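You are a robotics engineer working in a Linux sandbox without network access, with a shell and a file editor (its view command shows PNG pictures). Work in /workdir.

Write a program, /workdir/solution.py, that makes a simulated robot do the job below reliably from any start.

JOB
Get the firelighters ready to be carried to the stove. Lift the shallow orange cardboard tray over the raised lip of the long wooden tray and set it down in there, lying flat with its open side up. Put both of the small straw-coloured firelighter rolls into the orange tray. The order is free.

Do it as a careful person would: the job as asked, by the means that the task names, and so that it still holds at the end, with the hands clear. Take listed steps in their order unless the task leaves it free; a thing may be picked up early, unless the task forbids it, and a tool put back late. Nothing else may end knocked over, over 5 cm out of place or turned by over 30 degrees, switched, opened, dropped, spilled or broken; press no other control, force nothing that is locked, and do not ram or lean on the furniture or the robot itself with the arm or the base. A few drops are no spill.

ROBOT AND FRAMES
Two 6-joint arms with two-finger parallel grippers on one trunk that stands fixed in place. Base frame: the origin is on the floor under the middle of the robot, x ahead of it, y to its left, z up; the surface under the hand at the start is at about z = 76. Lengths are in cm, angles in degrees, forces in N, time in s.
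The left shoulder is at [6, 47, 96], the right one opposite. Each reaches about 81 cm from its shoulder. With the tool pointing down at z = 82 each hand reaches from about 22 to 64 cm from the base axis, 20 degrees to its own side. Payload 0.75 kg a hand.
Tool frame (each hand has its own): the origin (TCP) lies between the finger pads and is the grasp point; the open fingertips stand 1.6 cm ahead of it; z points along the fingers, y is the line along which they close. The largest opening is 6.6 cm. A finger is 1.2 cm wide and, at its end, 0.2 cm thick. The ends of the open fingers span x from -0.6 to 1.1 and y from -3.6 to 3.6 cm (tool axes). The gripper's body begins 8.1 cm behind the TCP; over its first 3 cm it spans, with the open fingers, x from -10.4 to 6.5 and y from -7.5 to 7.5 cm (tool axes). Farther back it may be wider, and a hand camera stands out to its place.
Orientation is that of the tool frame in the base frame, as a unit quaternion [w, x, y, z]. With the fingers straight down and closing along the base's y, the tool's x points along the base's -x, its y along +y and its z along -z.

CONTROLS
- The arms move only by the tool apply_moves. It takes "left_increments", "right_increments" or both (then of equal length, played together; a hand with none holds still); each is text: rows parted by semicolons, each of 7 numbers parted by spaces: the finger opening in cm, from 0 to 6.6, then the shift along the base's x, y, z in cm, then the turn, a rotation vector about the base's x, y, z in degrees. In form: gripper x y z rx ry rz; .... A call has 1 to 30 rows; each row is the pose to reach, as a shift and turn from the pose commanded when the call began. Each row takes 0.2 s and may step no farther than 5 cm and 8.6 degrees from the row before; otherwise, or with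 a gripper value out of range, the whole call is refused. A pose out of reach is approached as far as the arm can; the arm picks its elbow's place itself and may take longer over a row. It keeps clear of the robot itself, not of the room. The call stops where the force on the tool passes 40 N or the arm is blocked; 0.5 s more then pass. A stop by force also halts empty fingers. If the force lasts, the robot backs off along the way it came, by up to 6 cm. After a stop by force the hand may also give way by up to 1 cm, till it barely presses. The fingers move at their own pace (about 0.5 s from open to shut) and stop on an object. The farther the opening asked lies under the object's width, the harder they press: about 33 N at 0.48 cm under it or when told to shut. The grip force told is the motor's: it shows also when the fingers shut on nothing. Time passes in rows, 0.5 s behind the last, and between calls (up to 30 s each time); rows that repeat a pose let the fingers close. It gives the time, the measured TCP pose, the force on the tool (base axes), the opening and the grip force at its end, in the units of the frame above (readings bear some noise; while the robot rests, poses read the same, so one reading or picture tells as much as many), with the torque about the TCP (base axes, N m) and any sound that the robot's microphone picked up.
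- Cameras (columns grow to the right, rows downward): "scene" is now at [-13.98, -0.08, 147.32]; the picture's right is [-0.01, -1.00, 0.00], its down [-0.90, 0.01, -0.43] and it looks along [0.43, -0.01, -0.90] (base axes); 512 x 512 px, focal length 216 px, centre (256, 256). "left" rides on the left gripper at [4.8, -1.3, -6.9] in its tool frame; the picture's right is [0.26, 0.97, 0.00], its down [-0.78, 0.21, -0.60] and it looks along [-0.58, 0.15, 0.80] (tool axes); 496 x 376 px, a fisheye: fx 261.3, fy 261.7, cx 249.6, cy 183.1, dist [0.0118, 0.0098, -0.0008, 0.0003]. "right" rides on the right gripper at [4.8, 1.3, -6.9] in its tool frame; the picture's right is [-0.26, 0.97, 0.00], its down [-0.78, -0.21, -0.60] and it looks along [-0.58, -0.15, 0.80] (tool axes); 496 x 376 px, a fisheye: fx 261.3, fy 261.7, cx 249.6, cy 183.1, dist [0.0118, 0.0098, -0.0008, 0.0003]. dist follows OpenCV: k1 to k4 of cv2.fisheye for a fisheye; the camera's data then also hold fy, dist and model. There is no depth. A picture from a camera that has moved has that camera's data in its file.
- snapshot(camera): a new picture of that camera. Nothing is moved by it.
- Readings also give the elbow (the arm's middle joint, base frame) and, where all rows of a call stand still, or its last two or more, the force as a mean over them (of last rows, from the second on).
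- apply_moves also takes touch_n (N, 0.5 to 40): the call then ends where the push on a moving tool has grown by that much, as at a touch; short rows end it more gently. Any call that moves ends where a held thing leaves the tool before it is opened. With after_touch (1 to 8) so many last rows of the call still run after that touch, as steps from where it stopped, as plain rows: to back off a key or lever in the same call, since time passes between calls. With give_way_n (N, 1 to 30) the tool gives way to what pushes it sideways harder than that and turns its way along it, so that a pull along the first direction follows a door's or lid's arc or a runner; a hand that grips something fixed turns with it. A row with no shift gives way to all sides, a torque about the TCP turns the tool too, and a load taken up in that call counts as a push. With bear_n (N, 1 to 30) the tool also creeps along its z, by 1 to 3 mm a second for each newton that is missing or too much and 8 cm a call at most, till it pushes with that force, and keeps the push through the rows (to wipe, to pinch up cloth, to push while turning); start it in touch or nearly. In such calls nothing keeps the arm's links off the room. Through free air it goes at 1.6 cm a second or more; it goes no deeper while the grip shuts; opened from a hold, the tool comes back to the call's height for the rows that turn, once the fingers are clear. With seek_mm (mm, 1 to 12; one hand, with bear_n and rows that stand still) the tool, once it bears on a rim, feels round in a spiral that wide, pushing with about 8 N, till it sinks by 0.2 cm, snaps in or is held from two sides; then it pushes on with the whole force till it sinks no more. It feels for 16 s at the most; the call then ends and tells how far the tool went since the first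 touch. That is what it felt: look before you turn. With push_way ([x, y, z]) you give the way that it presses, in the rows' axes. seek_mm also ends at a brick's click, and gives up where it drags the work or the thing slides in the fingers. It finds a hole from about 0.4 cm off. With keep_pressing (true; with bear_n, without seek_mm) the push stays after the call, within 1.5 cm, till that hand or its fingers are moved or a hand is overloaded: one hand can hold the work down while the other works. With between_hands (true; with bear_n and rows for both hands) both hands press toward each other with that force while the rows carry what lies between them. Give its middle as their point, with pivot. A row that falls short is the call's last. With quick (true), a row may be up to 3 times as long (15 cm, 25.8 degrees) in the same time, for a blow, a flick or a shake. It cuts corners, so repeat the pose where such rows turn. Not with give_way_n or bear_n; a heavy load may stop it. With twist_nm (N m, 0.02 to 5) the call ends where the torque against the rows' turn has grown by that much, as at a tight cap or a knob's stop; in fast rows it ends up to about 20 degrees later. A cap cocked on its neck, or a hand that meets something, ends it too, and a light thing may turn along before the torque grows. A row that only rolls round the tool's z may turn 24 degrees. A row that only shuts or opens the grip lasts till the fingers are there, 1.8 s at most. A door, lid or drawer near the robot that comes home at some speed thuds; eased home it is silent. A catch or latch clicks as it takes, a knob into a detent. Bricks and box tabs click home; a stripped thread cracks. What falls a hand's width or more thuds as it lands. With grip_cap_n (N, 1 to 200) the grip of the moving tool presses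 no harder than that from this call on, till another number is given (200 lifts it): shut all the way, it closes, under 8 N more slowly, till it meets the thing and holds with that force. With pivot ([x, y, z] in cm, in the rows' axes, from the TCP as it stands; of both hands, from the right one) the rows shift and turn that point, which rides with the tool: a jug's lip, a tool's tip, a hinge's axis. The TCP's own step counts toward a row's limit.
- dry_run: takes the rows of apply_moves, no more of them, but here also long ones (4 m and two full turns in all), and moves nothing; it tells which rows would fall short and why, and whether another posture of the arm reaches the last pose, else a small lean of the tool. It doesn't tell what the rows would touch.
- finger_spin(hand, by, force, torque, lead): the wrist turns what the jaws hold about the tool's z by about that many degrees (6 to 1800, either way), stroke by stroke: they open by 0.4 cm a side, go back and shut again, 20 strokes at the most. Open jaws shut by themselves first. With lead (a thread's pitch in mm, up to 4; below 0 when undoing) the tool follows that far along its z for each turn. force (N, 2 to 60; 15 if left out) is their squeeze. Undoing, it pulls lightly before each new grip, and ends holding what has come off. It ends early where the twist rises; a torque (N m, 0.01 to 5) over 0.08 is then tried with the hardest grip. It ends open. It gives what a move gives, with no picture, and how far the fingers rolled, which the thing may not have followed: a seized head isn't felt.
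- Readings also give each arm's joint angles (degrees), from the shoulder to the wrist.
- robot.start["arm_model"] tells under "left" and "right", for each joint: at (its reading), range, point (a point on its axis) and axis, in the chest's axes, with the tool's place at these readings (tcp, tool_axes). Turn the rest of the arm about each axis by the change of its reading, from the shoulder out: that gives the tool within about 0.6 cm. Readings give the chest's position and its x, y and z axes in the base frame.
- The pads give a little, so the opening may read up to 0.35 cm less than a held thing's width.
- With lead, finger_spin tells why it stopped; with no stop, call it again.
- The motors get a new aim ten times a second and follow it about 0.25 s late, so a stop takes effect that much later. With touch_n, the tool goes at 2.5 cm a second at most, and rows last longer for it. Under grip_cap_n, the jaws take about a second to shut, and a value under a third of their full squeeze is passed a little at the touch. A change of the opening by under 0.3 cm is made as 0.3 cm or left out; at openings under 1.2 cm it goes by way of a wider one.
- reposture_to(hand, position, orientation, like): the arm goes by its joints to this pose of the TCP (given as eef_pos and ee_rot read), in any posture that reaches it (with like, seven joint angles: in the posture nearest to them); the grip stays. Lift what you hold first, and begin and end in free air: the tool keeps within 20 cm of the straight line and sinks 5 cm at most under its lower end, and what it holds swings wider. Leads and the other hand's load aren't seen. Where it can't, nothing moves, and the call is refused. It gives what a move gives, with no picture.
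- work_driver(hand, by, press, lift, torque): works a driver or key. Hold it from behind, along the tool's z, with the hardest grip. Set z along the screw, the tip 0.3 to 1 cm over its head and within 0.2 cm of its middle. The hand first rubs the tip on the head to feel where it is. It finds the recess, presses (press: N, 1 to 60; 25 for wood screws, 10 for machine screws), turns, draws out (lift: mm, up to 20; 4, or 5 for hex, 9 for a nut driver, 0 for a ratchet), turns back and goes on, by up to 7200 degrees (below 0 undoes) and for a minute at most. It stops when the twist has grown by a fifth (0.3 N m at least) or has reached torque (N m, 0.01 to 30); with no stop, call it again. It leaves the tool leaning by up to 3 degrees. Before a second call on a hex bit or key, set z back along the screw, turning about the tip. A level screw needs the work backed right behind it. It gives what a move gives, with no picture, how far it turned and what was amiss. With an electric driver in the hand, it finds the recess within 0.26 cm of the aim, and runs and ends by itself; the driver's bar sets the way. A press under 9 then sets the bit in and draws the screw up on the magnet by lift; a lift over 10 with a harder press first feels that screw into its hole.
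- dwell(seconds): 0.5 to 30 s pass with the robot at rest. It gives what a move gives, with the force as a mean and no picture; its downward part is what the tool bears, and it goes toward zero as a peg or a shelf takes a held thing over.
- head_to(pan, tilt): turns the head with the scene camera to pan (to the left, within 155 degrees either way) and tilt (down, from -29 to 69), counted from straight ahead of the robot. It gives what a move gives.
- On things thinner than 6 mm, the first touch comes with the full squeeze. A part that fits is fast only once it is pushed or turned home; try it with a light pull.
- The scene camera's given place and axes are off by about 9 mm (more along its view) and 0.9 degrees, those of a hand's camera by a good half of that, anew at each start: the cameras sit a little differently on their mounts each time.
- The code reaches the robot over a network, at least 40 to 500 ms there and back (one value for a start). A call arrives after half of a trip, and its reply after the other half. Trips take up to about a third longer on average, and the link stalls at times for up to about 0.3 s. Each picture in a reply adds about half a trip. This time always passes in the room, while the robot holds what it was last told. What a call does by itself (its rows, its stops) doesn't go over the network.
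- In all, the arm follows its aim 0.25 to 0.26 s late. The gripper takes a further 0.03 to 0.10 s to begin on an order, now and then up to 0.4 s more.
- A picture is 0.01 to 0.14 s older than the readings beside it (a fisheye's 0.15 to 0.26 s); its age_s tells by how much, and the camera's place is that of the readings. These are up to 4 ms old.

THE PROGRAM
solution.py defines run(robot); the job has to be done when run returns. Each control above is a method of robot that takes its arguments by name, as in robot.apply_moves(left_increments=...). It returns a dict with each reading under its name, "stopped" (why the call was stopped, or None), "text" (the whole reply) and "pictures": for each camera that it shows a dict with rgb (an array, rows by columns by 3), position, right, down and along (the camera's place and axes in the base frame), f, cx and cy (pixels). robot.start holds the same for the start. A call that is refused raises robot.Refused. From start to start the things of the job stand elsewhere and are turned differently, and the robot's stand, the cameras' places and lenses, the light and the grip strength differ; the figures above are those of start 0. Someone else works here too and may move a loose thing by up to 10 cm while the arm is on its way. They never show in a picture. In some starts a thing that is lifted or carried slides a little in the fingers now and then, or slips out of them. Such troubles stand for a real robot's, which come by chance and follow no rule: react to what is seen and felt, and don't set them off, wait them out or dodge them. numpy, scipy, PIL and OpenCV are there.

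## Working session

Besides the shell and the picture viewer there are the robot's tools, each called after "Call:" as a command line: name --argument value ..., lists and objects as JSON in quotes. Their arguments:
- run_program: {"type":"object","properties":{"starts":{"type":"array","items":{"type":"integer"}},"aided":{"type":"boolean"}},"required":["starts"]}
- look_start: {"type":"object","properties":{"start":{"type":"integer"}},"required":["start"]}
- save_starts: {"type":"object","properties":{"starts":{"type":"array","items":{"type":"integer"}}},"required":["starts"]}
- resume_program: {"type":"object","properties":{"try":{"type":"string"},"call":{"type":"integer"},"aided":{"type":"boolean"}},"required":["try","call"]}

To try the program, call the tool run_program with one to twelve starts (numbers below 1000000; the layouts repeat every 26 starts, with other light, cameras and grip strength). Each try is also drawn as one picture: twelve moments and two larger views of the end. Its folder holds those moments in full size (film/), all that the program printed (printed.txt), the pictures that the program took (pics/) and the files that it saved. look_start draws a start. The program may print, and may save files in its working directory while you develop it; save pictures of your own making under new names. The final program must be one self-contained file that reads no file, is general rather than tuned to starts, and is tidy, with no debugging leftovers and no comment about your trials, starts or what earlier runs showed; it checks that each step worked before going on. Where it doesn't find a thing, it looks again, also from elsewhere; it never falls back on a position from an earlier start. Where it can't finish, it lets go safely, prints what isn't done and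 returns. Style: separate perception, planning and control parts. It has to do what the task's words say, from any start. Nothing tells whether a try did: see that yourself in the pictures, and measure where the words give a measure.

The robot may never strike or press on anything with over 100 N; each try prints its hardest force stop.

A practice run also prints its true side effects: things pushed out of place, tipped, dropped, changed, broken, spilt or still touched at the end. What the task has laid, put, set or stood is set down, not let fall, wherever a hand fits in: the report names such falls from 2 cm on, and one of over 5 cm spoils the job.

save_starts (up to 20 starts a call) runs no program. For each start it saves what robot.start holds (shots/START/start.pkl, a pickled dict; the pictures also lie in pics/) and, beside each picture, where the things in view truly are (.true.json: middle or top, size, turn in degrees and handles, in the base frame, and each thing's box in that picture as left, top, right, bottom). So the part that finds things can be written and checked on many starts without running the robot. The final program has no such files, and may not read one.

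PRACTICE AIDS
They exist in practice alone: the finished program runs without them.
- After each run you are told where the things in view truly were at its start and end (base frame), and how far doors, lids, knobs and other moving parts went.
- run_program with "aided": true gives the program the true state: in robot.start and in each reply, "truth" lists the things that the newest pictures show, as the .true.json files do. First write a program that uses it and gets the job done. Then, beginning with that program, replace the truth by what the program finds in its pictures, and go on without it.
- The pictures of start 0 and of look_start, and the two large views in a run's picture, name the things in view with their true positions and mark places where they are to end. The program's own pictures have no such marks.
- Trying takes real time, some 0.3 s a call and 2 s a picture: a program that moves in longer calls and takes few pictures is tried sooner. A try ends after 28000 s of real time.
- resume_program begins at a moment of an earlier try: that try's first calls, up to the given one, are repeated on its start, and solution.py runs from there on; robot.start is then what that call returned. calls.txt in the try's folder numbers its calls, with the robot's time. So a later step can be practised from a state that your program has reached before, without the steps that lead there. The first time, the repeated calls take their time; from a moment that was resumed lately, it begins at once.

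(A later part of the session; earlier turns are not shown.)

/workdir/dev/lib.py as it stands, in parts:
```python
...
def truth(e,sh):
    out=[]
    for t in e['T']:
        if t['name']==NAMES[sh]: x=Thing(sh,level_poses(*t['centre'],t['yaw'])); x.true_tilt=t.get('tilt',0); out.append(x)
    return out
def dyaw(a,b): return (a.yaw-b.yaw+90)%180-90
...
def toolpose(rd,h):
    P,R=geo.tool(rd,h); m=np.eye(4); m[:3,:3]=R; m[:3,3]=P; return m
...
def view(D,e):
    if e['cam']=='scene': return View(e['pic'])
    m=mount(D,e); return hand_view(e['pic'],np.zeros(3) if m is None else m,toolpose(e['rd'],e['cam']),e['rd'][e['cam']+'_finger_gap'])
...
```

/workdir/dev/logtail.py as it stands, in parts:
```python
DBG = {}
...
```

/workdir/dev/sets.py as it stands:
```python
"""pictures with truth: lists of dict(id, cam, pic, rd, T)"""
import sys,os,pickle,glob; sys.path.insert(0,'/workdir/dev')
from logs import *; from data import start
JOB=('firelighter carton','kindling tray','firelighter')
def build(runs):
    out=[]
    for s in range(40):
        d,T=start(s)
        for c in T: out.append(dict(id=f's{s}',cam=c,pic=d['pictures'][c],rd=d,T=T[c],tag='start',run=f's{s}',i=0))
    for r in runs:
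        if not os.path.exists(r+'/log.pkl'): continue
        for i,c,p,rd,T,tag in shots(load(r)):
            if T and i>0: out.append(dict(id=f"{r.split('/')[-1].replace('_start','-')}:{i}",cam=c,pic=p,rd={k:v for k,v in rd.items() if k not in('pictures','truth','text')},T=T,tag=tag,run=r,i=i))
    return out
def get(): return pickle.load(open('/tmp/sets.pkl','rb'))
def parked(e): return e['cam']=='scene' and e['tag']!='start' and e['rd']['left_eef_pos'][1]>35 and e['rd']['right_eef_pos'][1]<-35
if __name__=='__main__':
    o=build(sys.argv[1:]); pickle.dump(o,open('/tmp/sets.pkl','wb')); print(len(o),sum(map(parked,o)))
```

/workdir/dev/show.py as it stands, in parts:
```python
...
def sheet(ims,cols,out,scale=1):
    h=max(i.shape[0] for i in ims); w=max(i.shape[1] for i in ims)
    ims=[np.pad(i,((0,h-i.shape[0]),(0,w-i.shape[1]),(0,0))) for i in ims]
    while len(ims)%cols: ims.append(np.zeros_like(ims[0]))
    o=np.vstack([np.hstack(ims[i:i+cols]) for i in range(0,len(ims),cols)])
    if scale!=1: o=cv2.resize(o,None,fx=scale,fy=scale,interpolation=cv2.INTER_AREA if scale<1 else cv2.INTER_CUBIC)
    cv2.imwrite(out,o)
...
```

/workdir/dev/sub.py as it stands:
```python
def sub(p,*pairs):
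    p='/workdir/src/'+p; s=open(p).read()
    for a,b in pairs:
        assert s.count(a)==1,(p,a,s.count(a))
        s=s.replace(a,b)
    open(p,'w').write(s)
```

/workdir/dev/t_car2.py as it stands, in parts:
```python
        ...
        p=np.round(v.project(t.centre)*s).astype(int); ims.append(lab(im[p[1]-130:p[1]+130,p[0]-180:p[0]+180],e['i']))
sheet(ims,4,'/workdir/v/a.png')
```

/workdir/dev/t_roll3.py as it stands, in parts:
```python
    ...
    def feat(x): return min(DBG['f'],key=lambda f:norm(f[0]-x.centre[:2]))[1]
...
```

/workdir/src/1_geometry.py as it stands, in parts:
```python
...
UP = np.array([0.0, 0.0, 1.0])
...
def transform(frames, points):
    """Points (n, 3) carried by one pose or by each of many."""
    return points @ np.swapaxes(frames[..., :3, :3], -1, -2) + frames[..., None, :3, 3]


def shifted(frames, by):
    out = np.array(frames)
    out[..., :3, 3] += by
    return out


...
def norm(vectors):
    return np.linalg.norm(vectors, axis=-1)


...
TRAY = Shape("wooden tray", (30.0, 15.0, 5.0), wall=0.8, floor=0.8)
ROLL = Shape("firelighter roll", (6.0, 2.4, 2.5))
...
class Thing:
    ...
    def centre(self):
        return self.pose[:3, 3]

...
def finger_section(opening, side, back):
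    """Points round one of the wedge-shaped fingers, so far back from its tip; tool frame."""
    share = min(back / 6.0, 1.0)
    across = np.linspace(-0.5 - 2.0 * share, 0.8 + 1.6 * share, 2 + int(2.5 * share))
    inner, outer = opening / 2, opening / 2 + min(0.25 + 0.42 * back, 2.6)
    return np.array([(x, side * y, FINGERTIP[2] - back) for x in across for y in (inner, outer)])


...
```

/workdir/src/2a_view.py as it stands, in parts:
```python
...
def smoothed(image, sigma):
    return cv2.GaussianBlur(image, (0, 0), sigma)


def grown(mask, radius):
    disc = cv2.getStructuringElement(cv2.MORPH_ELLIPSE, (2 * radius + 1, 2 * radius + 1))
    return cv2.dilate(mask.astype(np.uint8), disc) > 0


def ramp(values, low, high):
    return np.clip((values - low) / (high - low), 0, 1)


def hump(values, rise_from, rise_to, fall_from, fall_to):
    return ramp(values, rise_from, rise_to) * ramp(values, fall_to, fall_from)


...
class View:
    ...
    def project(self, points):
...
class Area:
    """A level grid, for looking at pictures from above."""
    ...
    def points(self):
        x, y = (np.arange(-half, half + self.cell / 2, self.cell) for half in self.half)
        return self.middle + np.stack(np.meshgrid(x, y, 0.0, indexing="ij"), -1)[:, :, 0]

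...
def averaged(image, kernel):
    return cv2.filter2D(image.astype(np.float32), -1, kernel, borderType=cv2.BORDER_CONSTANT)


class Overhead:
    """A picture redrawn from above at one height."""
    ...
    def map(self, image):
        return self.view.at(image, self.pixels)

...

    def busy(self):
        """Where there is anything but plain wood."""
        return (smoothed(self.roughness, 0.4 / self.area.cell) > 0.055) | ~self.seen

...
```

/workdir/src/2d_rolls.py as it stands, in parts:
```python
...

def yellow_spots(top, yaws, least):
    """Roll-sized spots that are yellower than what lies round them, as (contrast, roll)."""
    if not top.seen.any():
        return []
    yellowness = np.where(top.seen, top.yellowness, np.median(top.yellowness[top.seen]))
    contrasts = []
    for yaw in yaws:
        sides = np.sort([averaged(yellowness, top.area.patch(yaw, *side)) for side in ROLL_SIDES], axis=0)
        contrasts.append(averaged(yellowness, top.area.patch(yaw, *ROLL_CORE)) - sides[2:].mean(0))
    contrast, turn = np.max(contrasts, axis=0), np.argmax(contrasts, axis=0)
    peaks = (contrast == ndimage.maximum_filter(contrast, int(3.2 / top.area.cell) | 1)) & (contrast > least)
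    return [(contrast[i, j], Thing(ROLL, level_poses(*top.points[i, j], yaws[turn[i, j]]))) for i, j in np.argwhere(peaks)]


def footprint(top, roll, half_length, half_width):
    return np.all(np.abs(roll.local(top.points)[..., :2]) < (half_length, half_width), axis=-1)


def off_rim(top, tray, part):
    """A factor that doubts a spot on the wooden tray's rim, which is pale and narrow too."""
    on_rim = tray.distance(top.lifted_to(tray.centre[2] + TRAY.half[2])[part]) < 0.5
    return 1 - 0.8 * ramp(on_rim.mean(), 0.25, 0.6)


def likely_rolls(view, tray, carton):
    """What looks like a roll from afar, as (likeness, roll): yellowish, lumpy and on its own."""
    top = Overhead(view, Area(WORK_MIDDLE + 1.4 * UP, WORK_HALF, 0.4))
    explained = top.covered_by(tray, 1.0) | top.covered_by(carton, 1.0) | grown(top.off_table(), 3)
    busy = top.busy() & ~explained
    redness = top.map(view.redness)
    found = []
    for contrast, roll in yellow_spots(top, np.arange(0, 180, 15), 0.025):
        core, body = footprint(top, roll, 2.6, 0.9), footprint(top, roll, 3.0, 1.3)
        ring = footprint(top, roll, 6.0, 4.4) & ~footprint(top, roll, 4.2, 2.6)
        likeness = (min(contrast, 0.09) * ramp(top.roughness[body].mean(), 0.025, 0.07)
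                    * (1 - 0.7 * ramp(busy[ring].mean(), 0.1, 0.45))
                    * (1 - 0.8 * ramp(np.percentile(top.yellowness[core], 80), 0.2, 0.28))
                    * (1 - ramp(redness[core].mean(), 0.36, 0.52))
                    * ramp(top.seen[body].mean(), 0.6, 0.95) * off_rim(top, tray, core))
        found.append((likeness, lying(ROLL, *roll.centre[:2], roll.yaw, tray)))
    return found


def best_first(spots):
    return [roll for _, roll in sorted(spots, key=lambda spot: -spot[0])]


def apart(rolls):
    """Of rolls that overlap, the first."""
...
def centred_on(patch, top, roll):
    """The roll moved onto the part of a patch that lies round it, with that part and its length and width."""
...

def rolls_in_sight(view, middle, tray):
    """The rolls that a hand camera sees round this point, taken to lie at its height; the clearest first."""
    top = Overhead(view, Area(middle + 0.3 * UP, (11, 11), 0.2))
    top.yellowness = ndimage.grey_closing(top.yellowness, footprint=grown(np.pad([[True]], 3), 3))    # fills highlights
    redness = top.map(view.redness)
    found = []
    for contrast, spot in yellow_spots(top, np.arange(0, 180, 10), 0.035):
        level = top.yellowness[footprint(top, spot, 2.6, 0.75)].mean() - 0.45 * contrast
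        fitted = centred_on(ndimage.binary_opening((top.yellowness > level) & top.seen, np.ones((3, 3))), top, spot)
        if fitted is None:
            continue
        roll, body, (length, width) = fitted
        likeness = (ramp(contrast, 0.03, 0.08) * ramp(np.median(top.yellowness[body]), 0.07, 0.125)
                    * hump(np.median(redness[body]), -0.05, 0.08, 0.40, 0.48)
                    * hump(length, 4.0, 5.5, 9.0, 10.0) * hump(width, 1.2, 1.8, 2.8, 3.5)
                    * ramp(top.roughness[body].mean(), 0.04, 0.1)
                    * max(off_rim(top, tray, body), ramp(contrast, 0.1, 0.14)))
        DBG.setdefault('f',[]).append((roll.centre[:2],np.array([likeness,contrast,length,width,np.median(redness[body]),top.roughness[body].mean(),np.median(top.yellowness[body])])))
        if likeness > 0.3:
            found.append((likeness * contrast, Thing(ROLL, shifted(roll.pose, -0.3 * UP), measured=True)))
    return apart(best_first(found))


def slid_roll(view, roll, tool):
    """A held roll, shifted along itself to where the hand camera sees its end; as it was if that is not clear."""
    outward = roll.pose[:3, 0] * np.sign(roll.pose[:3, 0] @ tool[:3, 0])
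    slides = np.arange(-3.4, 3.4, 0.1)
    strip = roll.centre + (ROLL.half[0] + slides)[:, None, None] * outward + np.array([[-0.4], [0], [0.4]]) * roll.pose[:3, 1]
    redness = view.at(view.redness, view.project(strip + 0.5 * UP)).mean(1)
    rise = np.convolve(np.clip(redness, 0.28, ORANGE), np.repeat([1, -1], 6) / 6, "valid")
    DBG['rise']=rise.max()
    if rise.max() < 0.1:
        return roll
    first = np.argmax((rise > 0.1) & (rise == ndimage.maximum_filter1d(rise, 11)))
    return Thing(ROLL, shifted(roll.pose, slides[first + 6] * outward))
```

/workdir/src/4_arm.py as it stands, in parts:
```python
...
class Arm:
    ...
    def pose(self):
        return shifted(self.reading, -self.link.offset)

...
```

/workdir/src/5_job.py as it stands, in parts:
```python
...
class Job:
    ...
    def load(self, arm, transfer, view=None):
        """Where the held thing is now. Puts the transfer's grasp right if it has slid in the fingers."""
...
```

```bash
cd /workdir/dev && cat > t_feat.py <<'E'
from lib import *
import pickle
from multiprocessing import Pool
D=get()
def feats(view,middle,tray):
    top = Overhead(view, Area(middle + 0.3 * UP, (11, 11), 0.2))
    raw=top.yellowness
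    top.yellowness = ndimage.grey_closing(top.yellowness, footprint=grown(np.pad([[True]], 3), 3))
    redness = top.map(view.redness); blue=top.map(np.log(smoothed(view.rgb[...,2],1.)+30)); sh=top.shading
    out=[]
    for contrast, spot in yellow_spots(top, np.arange(0, 180, 10), 0.035):
        level = top.yellowness[footprint(top, spot, 2.6, 0.75)].mean() - 0.45 * contrast
        patch=ndimage.binary_opening((top.yellowness > level) & top.seen, np.ones((3, 3)))
        fitted = centred_on(patch, top, spot)
        if fitted is None: continue
        roll, body, (length, width) = fitted
        core=footprint(top,roll,2.6,.7)
        ring=footprint(top,roll,5.5,3.4)&~footprint(top,roll,4.4,1.9)
        inner=footprint(top,roll,3,1.0)&ndimage.binary_erosion(top.seen,iterations=2)
        if inner.sum()<30: continue
        def rough(im,m,s): m=m.astype(np.float32); return np.abs(im-smoothed(im*m,s)/(smoothed(m,s)+1e-6))
        be=ndimage.binary_erosion(body)&inner
        if be.sum()<20: continue
        # crease: variation along the axis
        ax=roll.pose[:2,0]; gx,gy=np.gradient(sh); ga=np.abs(gx*ax[0]+gy*ax[1])/.2
        f=[contrast,length,width,np.median(redness[body]),np.median(top.yellowness[body]),
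           top.seen[core].mean(),patch[core].mean(),(patch&ring).sum()/max((ring&top.seen).sum(),1),
           rough(sh,top.seen&ndimage.binary_erosion(top.seen,iterations=2),5)[inner].mean(),rough(sh,be,3)[be].mean(),rough(blue,be,3)[be].mean(),ga[be].mean(),ga[inner].mean(),
           (top.map(view.warmth)[inner]<.2).mean(),off_rim(top,tray,body)]
        out.append((roll,np.array(f)))
    return out
NAMES_='contrast len wid red yel seen fill ring roughS roughB roughBl gaB gaI grey rim'.split()
def one(k):
    e=D[k]; rng=np.random.default_rng(k); R=[];F=[];M=[]
    if e['cam']=='scene' or e['tag']=='start': return R,F,M
    tp=toolpose(e['rd'],e['cam']); T=truth(e,ROLL)
    if tp[2,3]<80.0 or tp[2,3]>92 or e['rd'][e['cam']+'_grip_force']>3: return R,F,M
    v=view(D,e)
    tr=truth(e,TRAY) or [Thing(TRAY,pose((200,0,78.5)))]
    r=min(T,key=lambda r:norm(r.centre-tp[:3,3]),default=None)
    near=r is not None and norm((r.centre-tp[:3,3])[:2])<4.5
    S=feats(v,r.centre+[*rng.normal(0,1,2),0] if near else np.array([*tp[:2,3],77.25]),tr[0])
    S0=[s for s in S if near and norm((s[0].centre-r.centre)[:2])<3.2]
    if S0: x,f=max(S0,key=lambda s:s[1][0]); R.append((e['id'],f,x.centre,(x.centre-r.centre)[:2],dyaw(x,r)))
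    elif near: M.append(e['id'])
    for x,f in S:
        if min([norm((x.centre-t.centre)[:2]) for t in T],default=9)>4.5: F.append((e['id'],f,x.centre))
    return R,F,M
if __name__=='__main__':
    cv2.setNumThreads(1)
    with Pool(2) as p: O=p.map(one,range(len(D)),8)
    R,F,M=([x for o in O for x in o[i]] for i in range(3))
    pickle.dump((R,F,M),open('/tmp/feat.pkl','wb'))
    print(len(R),len(F),M)
    a=np.array([r[1] for r in R]); b=np.array([r[1] for r in F]); b=b[(b[:,0]>.06)&(b[:,1]>4.5)&(b[:,2]<3.3)&(b[:,4]>.1)]; print(len(b))
    np.set_printoptions(precision=3)
    for i,n in enumerate(NAMES_): print(f'{n:8s}',np.percentile(a[:,i],[0,2,10,50,90,98,100]),np.percentile(b[:,i],[0,10,25,50,75,90,100]))
E
python t_feat.py
```

```text
161 898 []
234
contrast [0.071 0.076 0.094 0.133 0.249 0.273 0.28 ] [0.06  0.067 0.077 0.099 0.134 0.184 0.294]
len      [5.001 5.65  6.423 6.841 7.317 8.735 9.047] [ 4.55   5.248  5.789  7.075  8.038  8.582 10.521]
wid      [1.606 1.755 1.894 2.082 2.251 2.62  3.091] [0.815 1.954 2.48  2.855 3.119 3.237 3.3  ]
red      [0.049 0.069 0.166 0.307 0.352 0.378 0.403] [-0.457  0.071  0.133  0.23   0.302  0.355  0.482]
yel      [0.122 0.126 0.142 0.165 0.208 0.225 0.267] [0.1   0.124 0.146 0.201 0.256 0.33  0.42 ]
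seen     [1. 1. 1. 1. 1. 1. 1.] [0.431 0.881 0.961 1.    1.    1.    1.   ]
fill     [0.302 0.76  0.956 0.995 1.    1.    1.   ] [0.254 0.526 0.672 0.896 0.978 1.    1.   ]
ring     [0.    0.    0.    0.    0.039 0.206 0.457] [0.    0.024 0.097 0.185 0.288 0.418 0.957]
roughS   [0.102 0.121 0.142 0.18  0.327 0.354 0.383] [0.008 0.034 0.05  0.084 0.118 0.178 0.348]
roughB   [0.03  0.061 0.074 0.097 0.122 0.158 0.207] [0.006 0.017 0.023 0.032 0.049 0.071 0.226]
roughBl  [0.044 0.073 0.082 0.103 0.126 0.165 0.192] [0.011 0.02  0.027 0.044 0.068 0.101 0.25 ]
gaB      [0.093 0.181 0.237 0.311 0.415 0.553 0.703] [0.014 0.034 0.06  0.101 0.169 0.234 0.763]
gaI      [0.106 0.216 0.27  0.343 0.446 0.588 0.704] [0.014 0.035 0.07  0.118 0.191 0.284 0.504]
grey     [0.    0.    0.    0.    0.297 0.445 0.577] [0.    0.    0.    0.064 0.255 0.509 0.923]
rim      [0.909 1.    1.    1.    1.    1.    1.   ] [0.2   0.264 1.    1.    1.    1.    1.   ]
```

```bash
cd /workdir/dev && cat > t_comb.py <<'E'
from lib import *
import pickle
R,F,M=pickle.load(open('/tmp/feat.pkl','rb'))
def like(f):
    contrast,length,width,red,yel,seen,fill,ring,rS,rB,rBl,gaB,gaI,grey,rim=f
    return (ramp(contrast,.03,.08)*ramp(yel,.07,.12)*hump(red,-.05,.05,.40,.48)*hump(length,4,5.3,9,10)*hump(width,1.1,1.6,2.5,3.4)
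      *ramp(rB,.03,.075)*ramp(fill,.3,.9)*(1-ramp(ring,.1,.6))*max(rim,ramp(contrast,.1,.14)))
np.set_printoptions(precision=2)
print('contrast len wid red yel seen fill ring roughS roughB roughBl gaB gaI grey rim')
R=sorted(R,key=lambda r:like(r[1])); F=sorted(F,key=lambda r:-like(r[1]))
for r in R[:8]: print('T',r[0],'%.2f'%like(r[1]),r[1])
for r in F[:12]: print('F',r[0],'%.2f'%like(r[1]),r[1])
D=get(); byid={(e['id']):e for e in D if e['cam']!='scene'}; ims=[]
for id_,f,c,*_ in R[:8]+F[:16]:
    v=view(D,byid[id_]); top=Overhead(v,Area(c+.3*UP,(7,7),0.08))
    im=np.stack([top.map(v.rgb[...,k]) for k in range(3)],-1).astype(np.uint8)
    im=lab(im,''); cv2.circle(im,(88,88),2,(255,0,0),-1); cv2.putText(im,f'{id_} {like(f):.2f}',(2,12),0,.45,(255,0,0),1); ims.append(im)
sheet(ims,8,'/workdir/v/a.png')
E
python t_comb.py
```

```text
contrast len wid red yel seen fill ring roughS roughB roughBl gaB gaI grey rim
T 006-4:96 0.00 [0.1  9.05 2.65 0.26 0.15 1.   0.8  0.21 0.1  0.03 0.04 0.09 0.11 0.38 1.  ]
T 008-4:109 0.00 [0.07 7.96 2.73 0.16 0.17 1.   0.3  0.1  0.23 0.1  0.12 0.43 0.37 0.32 1.  ]
T 008-4:123 0.04 [0.07 8.54 3.09 0.32 0.14 1.   0.86 0.46 0.16 0.06 0.08 0.14 0.19 0.41 1.  ]
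T 005-7:38 0.45 [0.07 8.44 2.45 0.34 0.15 1.   1.   0.15 0.16 0.06 0.06 0.18 0.21 0.   1.  ]
T 008-4:155 0.49 [0.08 6.47 1.87 0.26 0.16 1.   0.59 0.08 0.26 0.19 0.19 0.44 0.42 0.28 1.  ]
T 006-2:100 0.59 [0.21 8.64 2.24 0.35 0.15 1.   1.   0.31 0.28 0.11 0.11 0.32 0.4  0.   1.  ]
T 008-4:129 0.67 [0.08 6.11 2.5  0.1  0.18 1.   0.74 0.08 0.21 0.08 0.12 0.34 0.33 0.5  1.  ]
T 009-10:17 0.67 [0.12 6.6  1.96 0.1  0.23 1.   1.   0.   0.19 0.06 0.08 0.21 0.27 0.21 1.  ]
F 008-9:76 0.86 [0.12 5.72 2.63 0.31 0.21 1.   0.97 0.05 0.21 0.08 0.09 0.3  0.29 0.   1.  ]
F 008-9:128 0.75 [0.14 6.11 2.01 0.3  0.22 0.92 0.75 0.   0.19 0.1  0.11 0.46 0.42 0.   0.2 ]
F 008-9:135 0.67 [0.14 7.45 2.44 0.26 0.19 0.95 0.74 0.14 0.17 0.12 0.19 0.19 0.19 0.23 1.  ]
F 009-27:38 0.65 [0.26 4.84 2.2  0.29 0.37 0.99 0.94 0.   0.2  0.13 0.16 0.17 0.15 0.   1.  ]
F 008-9:133 0.62 [0.14 7.37 2.54 0.25 0.21 0.95 0.72 0.14 0.15 0.09 0.16 0.19 0.18 0.25 1.  ]
F 008-9:133 0.62 [0.1  8.87 1.83 0.32 0.2  0.8  0.75 0.19 0.21 0.12 0.18 0.16 0.18 0.   1.  ]
F 009-15:25 0.59 [0.16 6.36 2.51 0.07 0.28 1.   0.95 0.07 0.1  0.06 0.09 0.22 0.24 0.08 1.  ]
F 008-9:135 0.56 [0.1  9.06 1.93 0.31 0.19 0.85 0.71 0.17 0.21 0.1  0.18 0.06 0.07 0.   1.  ]
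F 008-9:72 0.50 [0.14 7.39 2.6  0.22 0.21 0.96 0.68 0.15 0.13 0.08 0.14 0.19 0.18 0.25 1.  ]
F 009-10:25 0.50 [0.15 6.9  2.   0.22 0.26 1.   0.97 0.06 0.06 0.05 0.06 0.15 0.14 0.01 1.  ]
F 008-9:74 0.50 [0.13 7.04 2.5  0.27 0.2  0.91 0.69 0.15 0.13 0.07 0.12 0.18 0.17 0.28 1.  ]
F 009-14:26 0.50 [0.12 5.58 2.77 0.09 0.21 0.99 0.92 0.13 0.15 0.06 0.09 0.26 0.4  0.21 1.  ]
```

View /workdir/v/a.png

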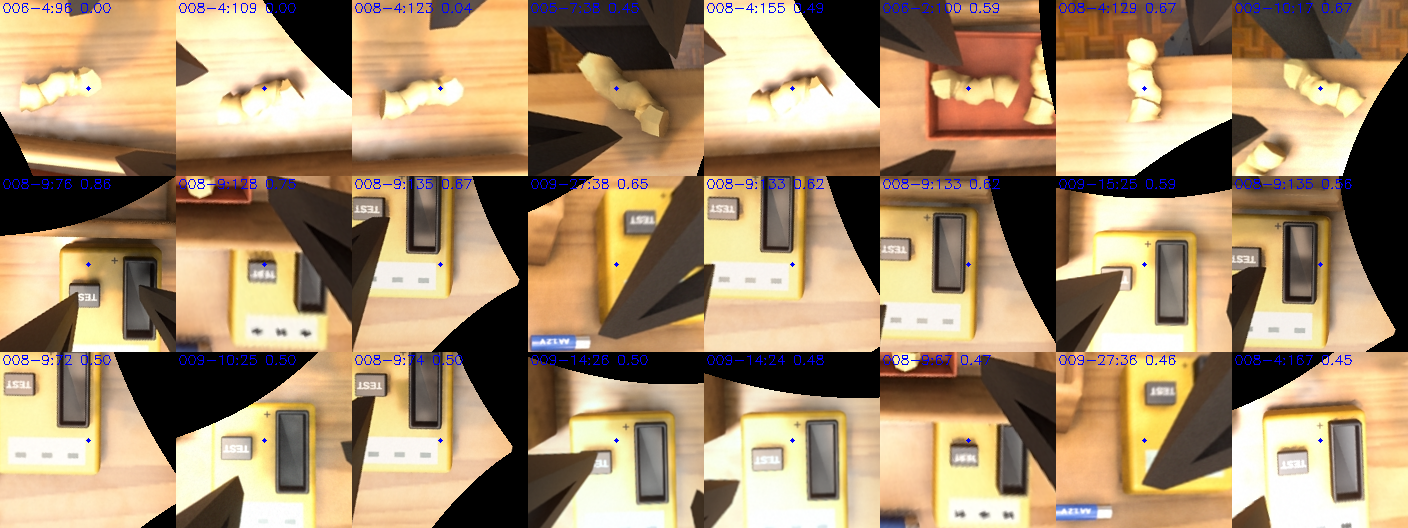

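```bash
cd /workdir/dev && cat > t_maps.py <<'E'
from lib import *
import pickle
R,F,M=pickle.load(open('/tmp/feat.pkl','rb'))
D=get(); byid={(e['id']):e for e in D if e['cam']!='scene'}; rows=[[],[],[],[]]
want=['006-4:96','008-4:109','008-4:123','008-4:117','009-32:16','009-32:20','005-7:38','006-2:100','009-27:11','009-15:7']
def creases(top):
    ok=ndimage.binary_erosion(top.seen,iterations=3)
    g=np.stack(np.gradient(top.shading),-1)/top.area.cell; g=g/(norm(g)+.4)[...,None]*ok[...,None]
    xx,xy,yy=(smoothed((a*b).astype(np.float32),.7/top.area.cell) for a,b in((g[...,0],g[...,0]),(g[...,0],g[...,1]),(g[...,1],g[...,1])))
    return np.sqrt(np.maximum((xx+yy)/2-np.hypot((xx-yy)/2,xy),0))
for w in want:
    id_,f,c,*_=[r for r in R if r[0]==w][0]
    v=view(D,byid[id_]); top=Overhead(v,Area(c+.3*UP,(7,7),0.2))
    im=np.stack([top.map(v.rgb[...,k]) for k in range(3)],-1).astype(np.uint8)
    y=ndimage.grey_closing(top.yellowness, footprint=grown(np.pad([[True]], 3), 3)); cr=creases(top)
    g=lambda m,a,b: cv2.applyColorMap((ramp(m,a,b)*255).astype(np.uint8),cv2.COLORMAP_TURBO)
    for r,m in zip(rows,(im[...,::-1],g(y*top.seen,-.1,.3),g(cr,0,.4),g((y+.6*cr)*top.seen,-.05,.45))): r.append(cv2.resize(m,None,fx=2,fy=2))
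sheet(sum(rows,[]),len(want),'/workdir/v/a.png')
E
python t_maps.py
```

```text
(no output)
```

View /workdir/v/a.png

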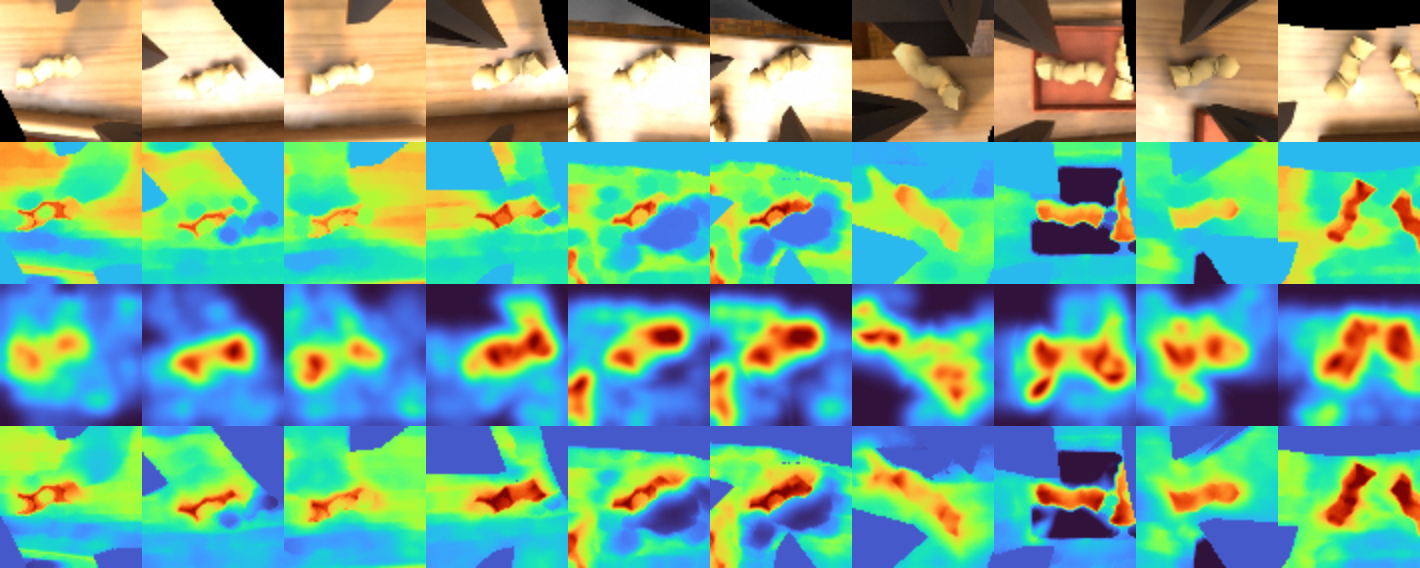

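```bash
cd /workdir/dev && cat > t_feat.py <<'E'
from lib import *
import pickle
from multiprocessing import Pool
D=get(); W=float(sys.argv[1]) if sys.argv[1:] else .5
def creases(top):
    ok=ndimage.binary_erosion(top.seen,iterations=3)
    g=np.stack(np.gradient(top.shading),-1)/top.area.cell; g=g/(norm(g)+.4)[...,None]*ok[...,None]
    xx,xy,yy=(smoothed((a*b).astype(np.float32),.7/top.area.cell) for a,b in((g[...,0],g[...,0]),(g[...,0],g[...,1]),(g[...,1],g[...,1])))
    return np.sqrt(np.maximum((xx+yy)/2-np.hypot((xx-yy)/2,xy),0))
def feats(view,middle,tray,fingers):
    top = Overhead(view, Area(middle + 0.3 * UP, (11, 11), 0.2))
    yel = ndimage.grey_closing(top.yellowness, footprint=grown(np.pad([[True]], 3), 3)); cr=creases(top)
    top.yellowness=yel+W*cr
    redness = top.map(view.redness); sh=top.shading
    grey=(top.map((view.warmth<.2)&(view.rgb[...,0]<200)&~grown(fingers,10))>.5)&(top.points[...,0]>24)
    out=[]
    for contrast, spot in yellow_spots(top, np.arange(0, 180, 10), 0.05):
        level = top.yellowness[footprint(top, spot, 2.6, 0.75)].mean() - 0.45 * contrast
        patch=ndimage.binary_opening((top.yellowness > level) & top.seen, np.ones((3, 3)))
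        fitted = centred_on(patch, top, spot)
        if fitted is None: continue
        roll, body, (length, width) = fitted
        core=footprint(top,roll,2.6,.7)
        ring=footprint(top,roll,5.5,3.4)&~footprint(top,roll,4.4,1.9)
        inner=footprint(top,roll,3,1.0)&ndimage.binary_erosion(top.seen,iterations=2)
        if inner.sum()<30: continue
        def rough(im,m,s): m=m.astype(np.float32); return np.abs(im-smoothed(im*m,s)/(smoothed(m,s)+1e-6))
        be=ndimage.binary_erosion(body)&inner
        if be.sum()<20: continue
        f=[contrast,length,width,np.median(redness[body]),np.median(yel[body]),
           top.seen[core].mean(),patch[core].mean(),(patch&ring).sum()/max((ring&top.seen).sum(),1),
           cr[core].mean(),np.percentile(cr[core],15),rough(sh,be,3)[be].mean(),grey[footprint(top,roll,6,4.5)].sum()*.04,off_rim(top,tray,body)]
        out.append((roll,np.array(f)))
    return out
NAMES_='contrast len wid red yel seen fill ring cr cr15 roughB grey rim'.split()
def one(k):
    e=D[k]; rng=np.random.default_rng(k); R=[];F=[];M=[]
    if e['cam']=='scene' or e['tag']=='start': return R,F,M
    tp=toolpose(e['rd'],e['cam']); T=truth(e,ROLL)
    if tp[2,3]<80.0 or tp[2,3]>92 or e['rd'][e['cam']+'_grip_force']>3: return R,F,M
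    v=view(D,e)
    fingers = np.zeros(v.hidden.shape, np.uint8); opening=e['rd'][e['cam']+'_finger_gap']
    for side, back in product((-1, 1), range(8)):
        piece = np.concatenate([finger_section(opening, side, back), finger_section(opening, side, back + 1)])
        cv2.fillConvexPoly(fingers, cv2.convexHull(np.round(v.project(transform(tp, piece))).astype(np.int32)), 1)
    tr=truth(e,TRAY) or [Thing(TRAY,pose((200,0,78.5)))]
    r=min(T,key=lambda r:norm(r.centre-tp[:3,3]),default=None)
    near=r is not None and norm((r.centre-tp[:3,3])[:2])<4.5
    S=feats(v,r.centre+[*rng.normal(0,1,2),0] if near else np.array([*tp[:2,3],77.25]),tr[0],fingers>0)
    S0=[s for s in S if near and norm((s[0].centre-r.centre)[:2])<3.2]
    if S0: x,f=max(S0,key=lambda s:s[1][0]); R.append((e['id'],f,x.centre,(x.centre-r.centre)[:2],dyaw(x,r)))
    elif near: M.append(e['id'])
    for x,f in S:
        if min([norm((x.centre-t.centre)[:2]) for t in T],default=9)>4.5: F.append((e['id'],f,x.centre))
    return R,F,M
if __name__=='__main__':
    cv2.setNumThreads(1)
    with Pool(2) as p: O=p.map(one,range(len(D)),8)
    R,F,M=([x for o in O for x in o[i]] for i in range(3))
    pickle.dump((R,F,M),open('/tmp/feat.pkl','wb'))
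    print(len(R),len(F),M)
    a=np.array([r[1] for r in R]); b=np.array([r[1] for r in F]); b=b[(b[:,0]>.08)&(b[:,1]>4.5)&(b[:,2]<3.4)&(b[:,4]>.1)]; print(len(b))
    np.set_printoptions(precision=3)
    for i,n in enumerate(NAMES_): print(f'{n:8s}',np.percentile(a[:,i],[0,2,10,50,90,98,100]),np.percentile(b[:,i],[0,10,25,50,75,90,100]))
    print(np.percentile([[*r[3],r[4]] for r in R],[0,3,10,50,90,97,100],0).T)
E
python t_feat.py .3 | tail -3; python t_feat.py .5
```

```text
[[ -1.349  -0.913  -0.713   0.058   0.565   0.921   1.233]
 [ -2.57   -1.642  -1.136  -0.024   0.972   1.182   1.972]
 [-13.045  -9.963  -7.209  -2.356   1.944   4.021   9.522]]
161 940 []
217
contrast [0.106 0.126 0.141 0.198 0.302 0.315 0.334] [0.081 0.089 0.098 0.132 0.172 0.22  0.296]
len      [5.835 6.144 6.522 6.851 7.319 8.329 8.479] [4.576 5.087 5.665 6.863 7.705 8.198 9.577]
wid      [1.721 1.893 2.026 2.155 2.288 2.436 2.611] [0.891 2.065 2.498 2.942 3.141 3.266 3.396]
red      [0.049 0.067 0.201 0.31  0.357 0.378 0.404] [-0.934  0.077  0.143  0.23   0.292  0.362  0.484]
yel      [0.098 0.122 0.141 0.162 0.198 0.224 0.267] [0.1   0.125 0.17  0.208 0.292 0.353 0.42 ]
seen     [1. 1. 1. 1. 1. 1. 1.] [0.65  0.907 0.961 1.    1.    1.    1.   ]
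fill     [0.783 0.838 0.994 1.    1.    1.    1.   ] [0.308 0.587 0.727 0.901 0.984 1.    1.   ]
ring     [0.    0.    0.    0.    0.    0.015 0.188] [0.    0.035 0.105 0.188 0.288 0.381 0.611]
cr       [0.232 0.25  0.291 0.323 0.355 0.372 0.379] [0.032 0.079 0.111 0.152 0.185 0.208 0.283]
cr15     [0.166 0.192 0.247 0.276 0.315 0.341 0.352] [0.026 0.049 0.063 0.091 0.124 0.148 0.269]
roughB   [0.063 0.072 0.079 0.105 0.134 0.175 0.225] [0.006 0.021 0.029 0.042 0.059 0.101 0.247]
grey     [ 0.    0.    0.    0.    1.28  8.08 14.36] [ 0.    0.    0.4   9.88 14.44 16.64 22.84]
rim      [1. 1. 1. 1. 1. 1. 1.] [0.2   0.607 1.    1.    1.    1.    1.   ]
[[ -1.341  -0.893  -0.702   0.047   0.521   0.913   1.228]
 [ -2.509  -1.611  -1.123  -0.016   1.055   1.285   1.922]
 [-11.93  -10.513  -6.971  -1.822   2.194   4.742   7.329]]
```

```bash
cd /workdir/dev && python - <<'E'
import re
s=open('t_comb.py').read()
a=s.index('def like'); b=s.index('np.set_print')
s=s[:a]+'''def like(f):
    contrast,length,width,red,yel,seen,fill,ring,cr,cr15,rB,grey,rim=f
    return (ramp(contrast,.06,.12)*ramp(yel,.06,.11)*hump(red,-.05,.05,.40,.48)*hump(length,4.5,5.8,8.5,9.8)*hump(width,1.3,1.8,2.5,3.2)
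      *ramp(cr15,.12,.22)*ramp(fill,.55,.9)*(1-ramp(ring,.05,.5)))
'''+s[b:].replace("'contrast len wid red yel seen fill ring roughS roughB roughBl gaB gaI grey rim'","'contrast len wid red yel seen fill ring cr cr15 roughB grey rim'").replace('R[:8]: print','R[:5]: print').replace('F[:12]','F[:7]').replace('F[:16]','F[:8]')
open('t_comb.py','w').write(s)
E
python t_comb.py
```

```text
contrast len wid red yel seen fill ring cr cr15 roughB grey rim
T 008-4:123 0.40 [0.11 8.36 2.42 0.21 0.15 1.   0.82 0.   0.24 0.19 0.08 0.4  1.  ]
T 009-14:18 0.46 [0.13 7.35 1.99 0.22 0.16 1.   0.99 0.   0.23 0.17 0.13 2.84 1.  ]
T 008-4:129 0.56 [0.13 7.03 2.61 0.1  0.16 1.   0.78 0.   0.33 0.27 0.1  3.24 1.  ]
T 005-7:38 0.65 [0.12 8.21 2.29 0.34 0.15 1.   1.   0.08 0.24 0.19 0.06 0.   1.  ]
T 008-4:109 0.67 [0.13 6.85 1.72 0.32 0.16 1.   0.83 0.   0.3  0.24 0.18 0.   1.  ]
F 005-7:38 0.68 [0.11 8.13 2.46 0.35 0.14 1.   1.   0.08 0.25 0.2  0.12 0.   1.  ]
F 008-9:78 0.30 [ 0.17  5.56  2.78  0.31  0.21  1.    0.98  0.08  0.23  0.19  0.06 13.08  1.  ]
F 008-9:128 0.27 [0.15 6.66 2.31 0.37 0.16 0.94 0.9  0.   0.22 0.15 0.11 1.32 0.2 ]
F 006-4:66 0.25 [0.17 6.93 2.25 0.32 0.17 1.   0.99 0.   0.24 0.14 0.13 0.   0.2 ]
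F 009-7:23 0.15 [ 0.13  5.68  2.34  0.13  0.2   0.94  0.73  0.15  0.21  0.16  0.05 10.92  1.  ]
F 008-9:76 0.14 [0.16 5.03 2.82 0.32 0.21 1.   0.93 0.05 0.24 0.19 0.08 7.92 1.  ]
F 009-15:23 0.13 [ 0.2   5.    2.35  0.12  0.3   1.    0.95  0.04  0.21  0.15  0.05 14.96  1.  ]
```

View /workdir/v/a.png

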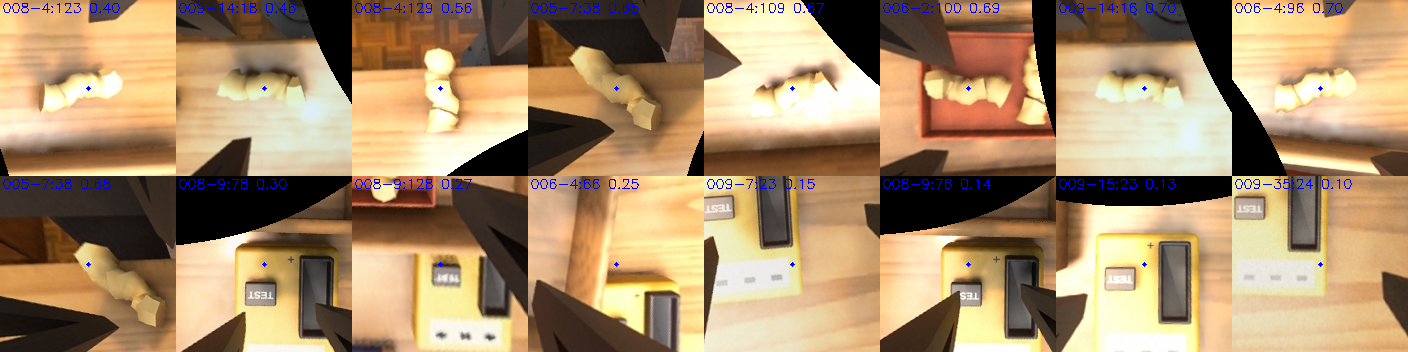

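```bash
cd /workdir && cat dev/sub.py; cat dev/t_roll2.py; PYTHONPATH=dev python - <<'E'
from sub import sub
s=open('src/2d_rolls.py').read()
a=s.index('def rolls_in_sight'); b=s.index('def slid_roll')
s=s[:a]+'''def rolls_in_sight(view, middle):
    """The rolls that a hand camera sees round this point, taken to lie at its height; the clearest first."""
    top = Overhead(view, Area(middle + 0.3 * UP, (11, 11), 0.2))
    yellowness = ndimage.grey_closing(top.yellowness, footprint=grown(np.pad([[True]], 3), 3))    # fills highlights
    redness, creases = top.map(view.redness), top.creases()
    straw = yellowness + 0.5 * creases
    found = []
    for contrast, spot in roll_spots(top, straw, np.arange(0, 180, 10), 0.06):
        level = straw[footprint(top, spot, 2.6, 0.75)].mean() - 0.45 * contrast
        patch = ndimage.binary_opening((straw > level) & top.seen, np.ones((3, 3)))
        fitted = centred_on(patch, top, spot)
        if fitted is None:
            continue
        roll, body, (length, width) = fitted
        core = footprint(top, roll, 2.6, 0.7)
        ring = footprint(top, roll, 5.5, 3.4) & ~footprint(top, roll, 4.4, 1.9)
        colour = ramp(np.median(yellowness[body]), 0.06, 0.11) * hump(np.median(redness[body]), -0.05, 0.05, 0.40, 0.48)
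        size = hump(length, 4.5, 5.8, 8.5, 9.8) * hump(width, 1.3, 1.8, 2.5, 3.2)
        lumpy = ramp(np.percentile(creases[core], 15), 0.12, 0.22)
        alone = ramp(contrast, 0.06, 0.12) * ramp(patch[core].mean(), 0.55, 0.9) * ramp(patch[ring].mean(), 0.5, 0.05)
        likeness = colour * size * lumpy * alone
        DBG.setdefault('f',[]).append((roll.centre[:2],np.array([likeness,contrast,length,width,colour,lumpy,alone])))
        if likeness > 0.32:
            found.append((likeness * contrast, Thing(ROLL, shifted(roll.pose, -0.3 * UP), measured=True)))
    return apart(best_first(found))


'''+s[b:]
open('src/2d_rolls.py','w').write(s)
sub('2d_rolls.py',('''def yellow_spots(top, yaws, least):
    """Roll-sized spots that are yellower than what lies round them, as (contrast, roll)."""''','''def roll_spots(top, cue, yaws, least):
    """Roll-sized spots where a map is higher than round them, as (contrast, roll)."""'''),
('yellowness = np.where(top.seen, top.yellowness, np.median(top.yellowness[top.seen]))','cue = np.where(top.seen, cue, np.median(cue[top.seen]))'),
('np.sort([averaged(yellowness, ','np.sort([averaged(cue, '),('contrasts.append(averaged(yellowness, ','contrasts.append(averaged(cue, '),
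('yellow_spots(top, np.arange(0, 180, 15)','roll_spots(top, top.yellowness, np.arange(0, 180, 15)'))
sub('2a_view.py',('''    def busy(self):''','''    def creases(self):
        """How much the shading changes in all directions at once; grain and straight edges give little."""
        slope = np.stack(np.gradient(self.shading, self.area.cell))
        x, y = slope / (np.hypot(*slope) + 0.4) * ndimage.binary_erosion(self.seen, iterations=3)
        xx, xy, yy = (smoothed(moment, 0.7 / self.area.cell) for moment in (x * x, x * y, y * y))
        return np.sqrt(np.maximum((xx + yy) / 2 - np.hypot((xx - yy) / 2, xy), 0))

    def busy(self):'''))
E
sed -i 's/,tr\[0\])$/)/' dev/t_roll3.py; cd dev; python t_roll3.py
```

```text
def sub(p,*pairs):
    p='/workdir/src/'+p; s=open(p).read()
    for a,b in pairs:
        assert s.count(a)==1,(p,a,s.count(a))
        s=s.replace(a,b)
    open(p,'w').write(s)
from lib import *
import pickle
D=get(); C=pickle.load(open('/tmp/trays.pkl','rb')); rows=[]; cnt={}
for e in D:
    if e['id'] not in C or e['cam']!='scene' or e['id'] in('s2','s19'): continue
    cnt[e['run']]=cnt.get(e['run'],0)+1
    v=View(e['pic']); off=C[e['id']][:3,3]-truth(e,TRAY)[0].centre
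    r,g,b=np.moveaxis(smoothed(v.rgb,.5),-1,0)
    A=Area(WORK_MIDDLE+1.4*UP,WORK_HALF,0.4); px=v.project(A.points); seen=v.shows(px)
    fa=v.at((1.6*g-.6*r-b)/(g+30),px); fc=v.at((1.5*g-.6*r-b)/255,px); y=(fa+fc)/2
    L=v.at(np.log(g+b+30),px); rough=np.abs(L-smoothed(L,2.5)); warm=v.at(v.warmth,px); red=v.at(v.redness,px); br=v.at(g,px)
    best=np.full(seen.shape,-9.); by=np.zeros(seen.shape); yy=np.where(seen,y,np.median(y))
    for yaw in np.arange(0,180,15):
        s=np.sort([averaged(yy,A.patch(yaw,*x)) for x in ROLL_SIDES],0); sc=averaged(yy,A.patch(yaw,*ROLL_CORE))-(s[-1]+s[-2])/2
        by=np.where(sc>best,yaw,by); best=np.maximum(best,sc)
    T=truth(e,ROLL); P=A.points; got=set()
    tr=Thing(TRAY,C[e['id']]); ca,_=find_carton(v,tr); rays=P-v.eye; rays/=norm(rays)[...,None]
    known=beyond_outline(tr,v.eye,rays)<1.2
    if ca: known|=beyond_outline(ca,v.eye,rays)<1.2
    known|=beyond_outline(DECK,v.eye,rays)<1.0
    busy=(smoothed(rough,1.0)>.055)|(~seen)
    for i,j in np.argwhere((best==ndimage.maximum_filter(best,9))&(best>.02)):
        th=Thing(ROLL,level_poses(*P[i,j],by[i,j])); l=np.abs(th.local(P)); core=(l[...,0]<2.6)&(l[...,1]<.9); body=(l[...,0]<3)&(l[...,1]<1.3)
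        ring=(l[...,0]<6)&(l[...,1]<4.4)&~((l[...,0]<4.2)&(l[...,1]<2.6))
        d=[norm((P[i,j]-off-t.centre)[:2]) for t in T]; lab_=1 if d and min(d)<2.5 else 0 if not d or min(d)>4 else -1
        if lab_==1: got.add(np.argmin(d))
        rows.append((e['id'],lab_,(P[i,j]-off)[:2].round(),np.array([best[i,j],rough[body].mean(),np.median(rough[ring]),fa[core].mean(),red[core].mean(),warm[core].mean(),br[core].mean()/255,np.mean(known[core]),np.mean(~seen[body]),np.mean((busy&~known)[ring]),np.mean(red[ring]>ORANGE)]),e['tag']=='start'))
    for k,t in enumerate(T):
        if k not in got: print('missed',e['id'],t.centre)
pickle.dump(rows,open('/tmp/rows.pkl','wb'))
X=np.array([r[3] for r in rows if r[1]==1]); print('score rough ringrough ya red warm bright known hidbody busy ringorange'); np.set_printoptions(precision=3)
for q in(0,2,50,98,100): print(np.percentile(X,q,0))
160 1 1
[[  0.397   0.106   5.835   1.721   0.756   0.456   0.591  -1.341  -2.509 -11.93 ]
 [  0.704   0.129   6.165   1.912   1.      0.99    0.791  -0.894  -1.569 -10.514]
 [  1.      0.143   6.522   2.024   1.      1.      1.     -0.667  -1.097  -6.98 ]
 [  1.      0.198   6.85    2.155   1.      1.      1.      0.047   0.048  -1.846]
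 [  1.      0.302   7.308   2.288   1.      1.      1.      0.524   1.055   2.035]
 [  1.      0.312   7.795   2.418   1.      1.      1.      0.915   1.286   4.744]
 [  1.      0.334   8.479   2.611   1.      1.      1.      1.228   1.922   7.329]]
[[0.71  0.115 8.127 2.461 1.    0.804 0.884]
 [0.71  0.115 8.127 2.461 1.    0.804 0.884]
 [0.71  0.115 8.127 2.461 1.    0.804 0.884]
 [0.71  0.115 8.127 2.461 1.    0.804 0.884]
 [0.71  0.115 8.127 2.461 1.    0.804 0.884]]
T ('008-4:123', array([ 0.397,  0.106,  8.359,  2.417,  1.   ,  0.672,  0.591, -0.583,  0.111, -2.672]))
T ('009-14:18', array([0.456, 0.126, 7.35 , 1.988, 1.   , 0.456, 1.   , 0.15 , 0.888, 1.62 ]))
T ('008-4:129', array([ 0.561,  0.129,  7.033,  2.611,  1.   ,  1.   ,  0.667, -0.381, -0.074,  5.578]))
T ('008-4:109', array([ 0.67 ,  0.131,  6.85 ,  1.721,  1.   ,  1.   ,  0.796, -0.86 , -0.016,  3.836]))
F ('005-7:38', array([0.71 , 0.115, 8.127, 2.461, 1.   , 0.804, 0.884]), array([21.316,  6.041, 77.3  ]))
M 005-7:38 [0.674 0.12  8.211 2.288 1.    0.691 0.975]
```

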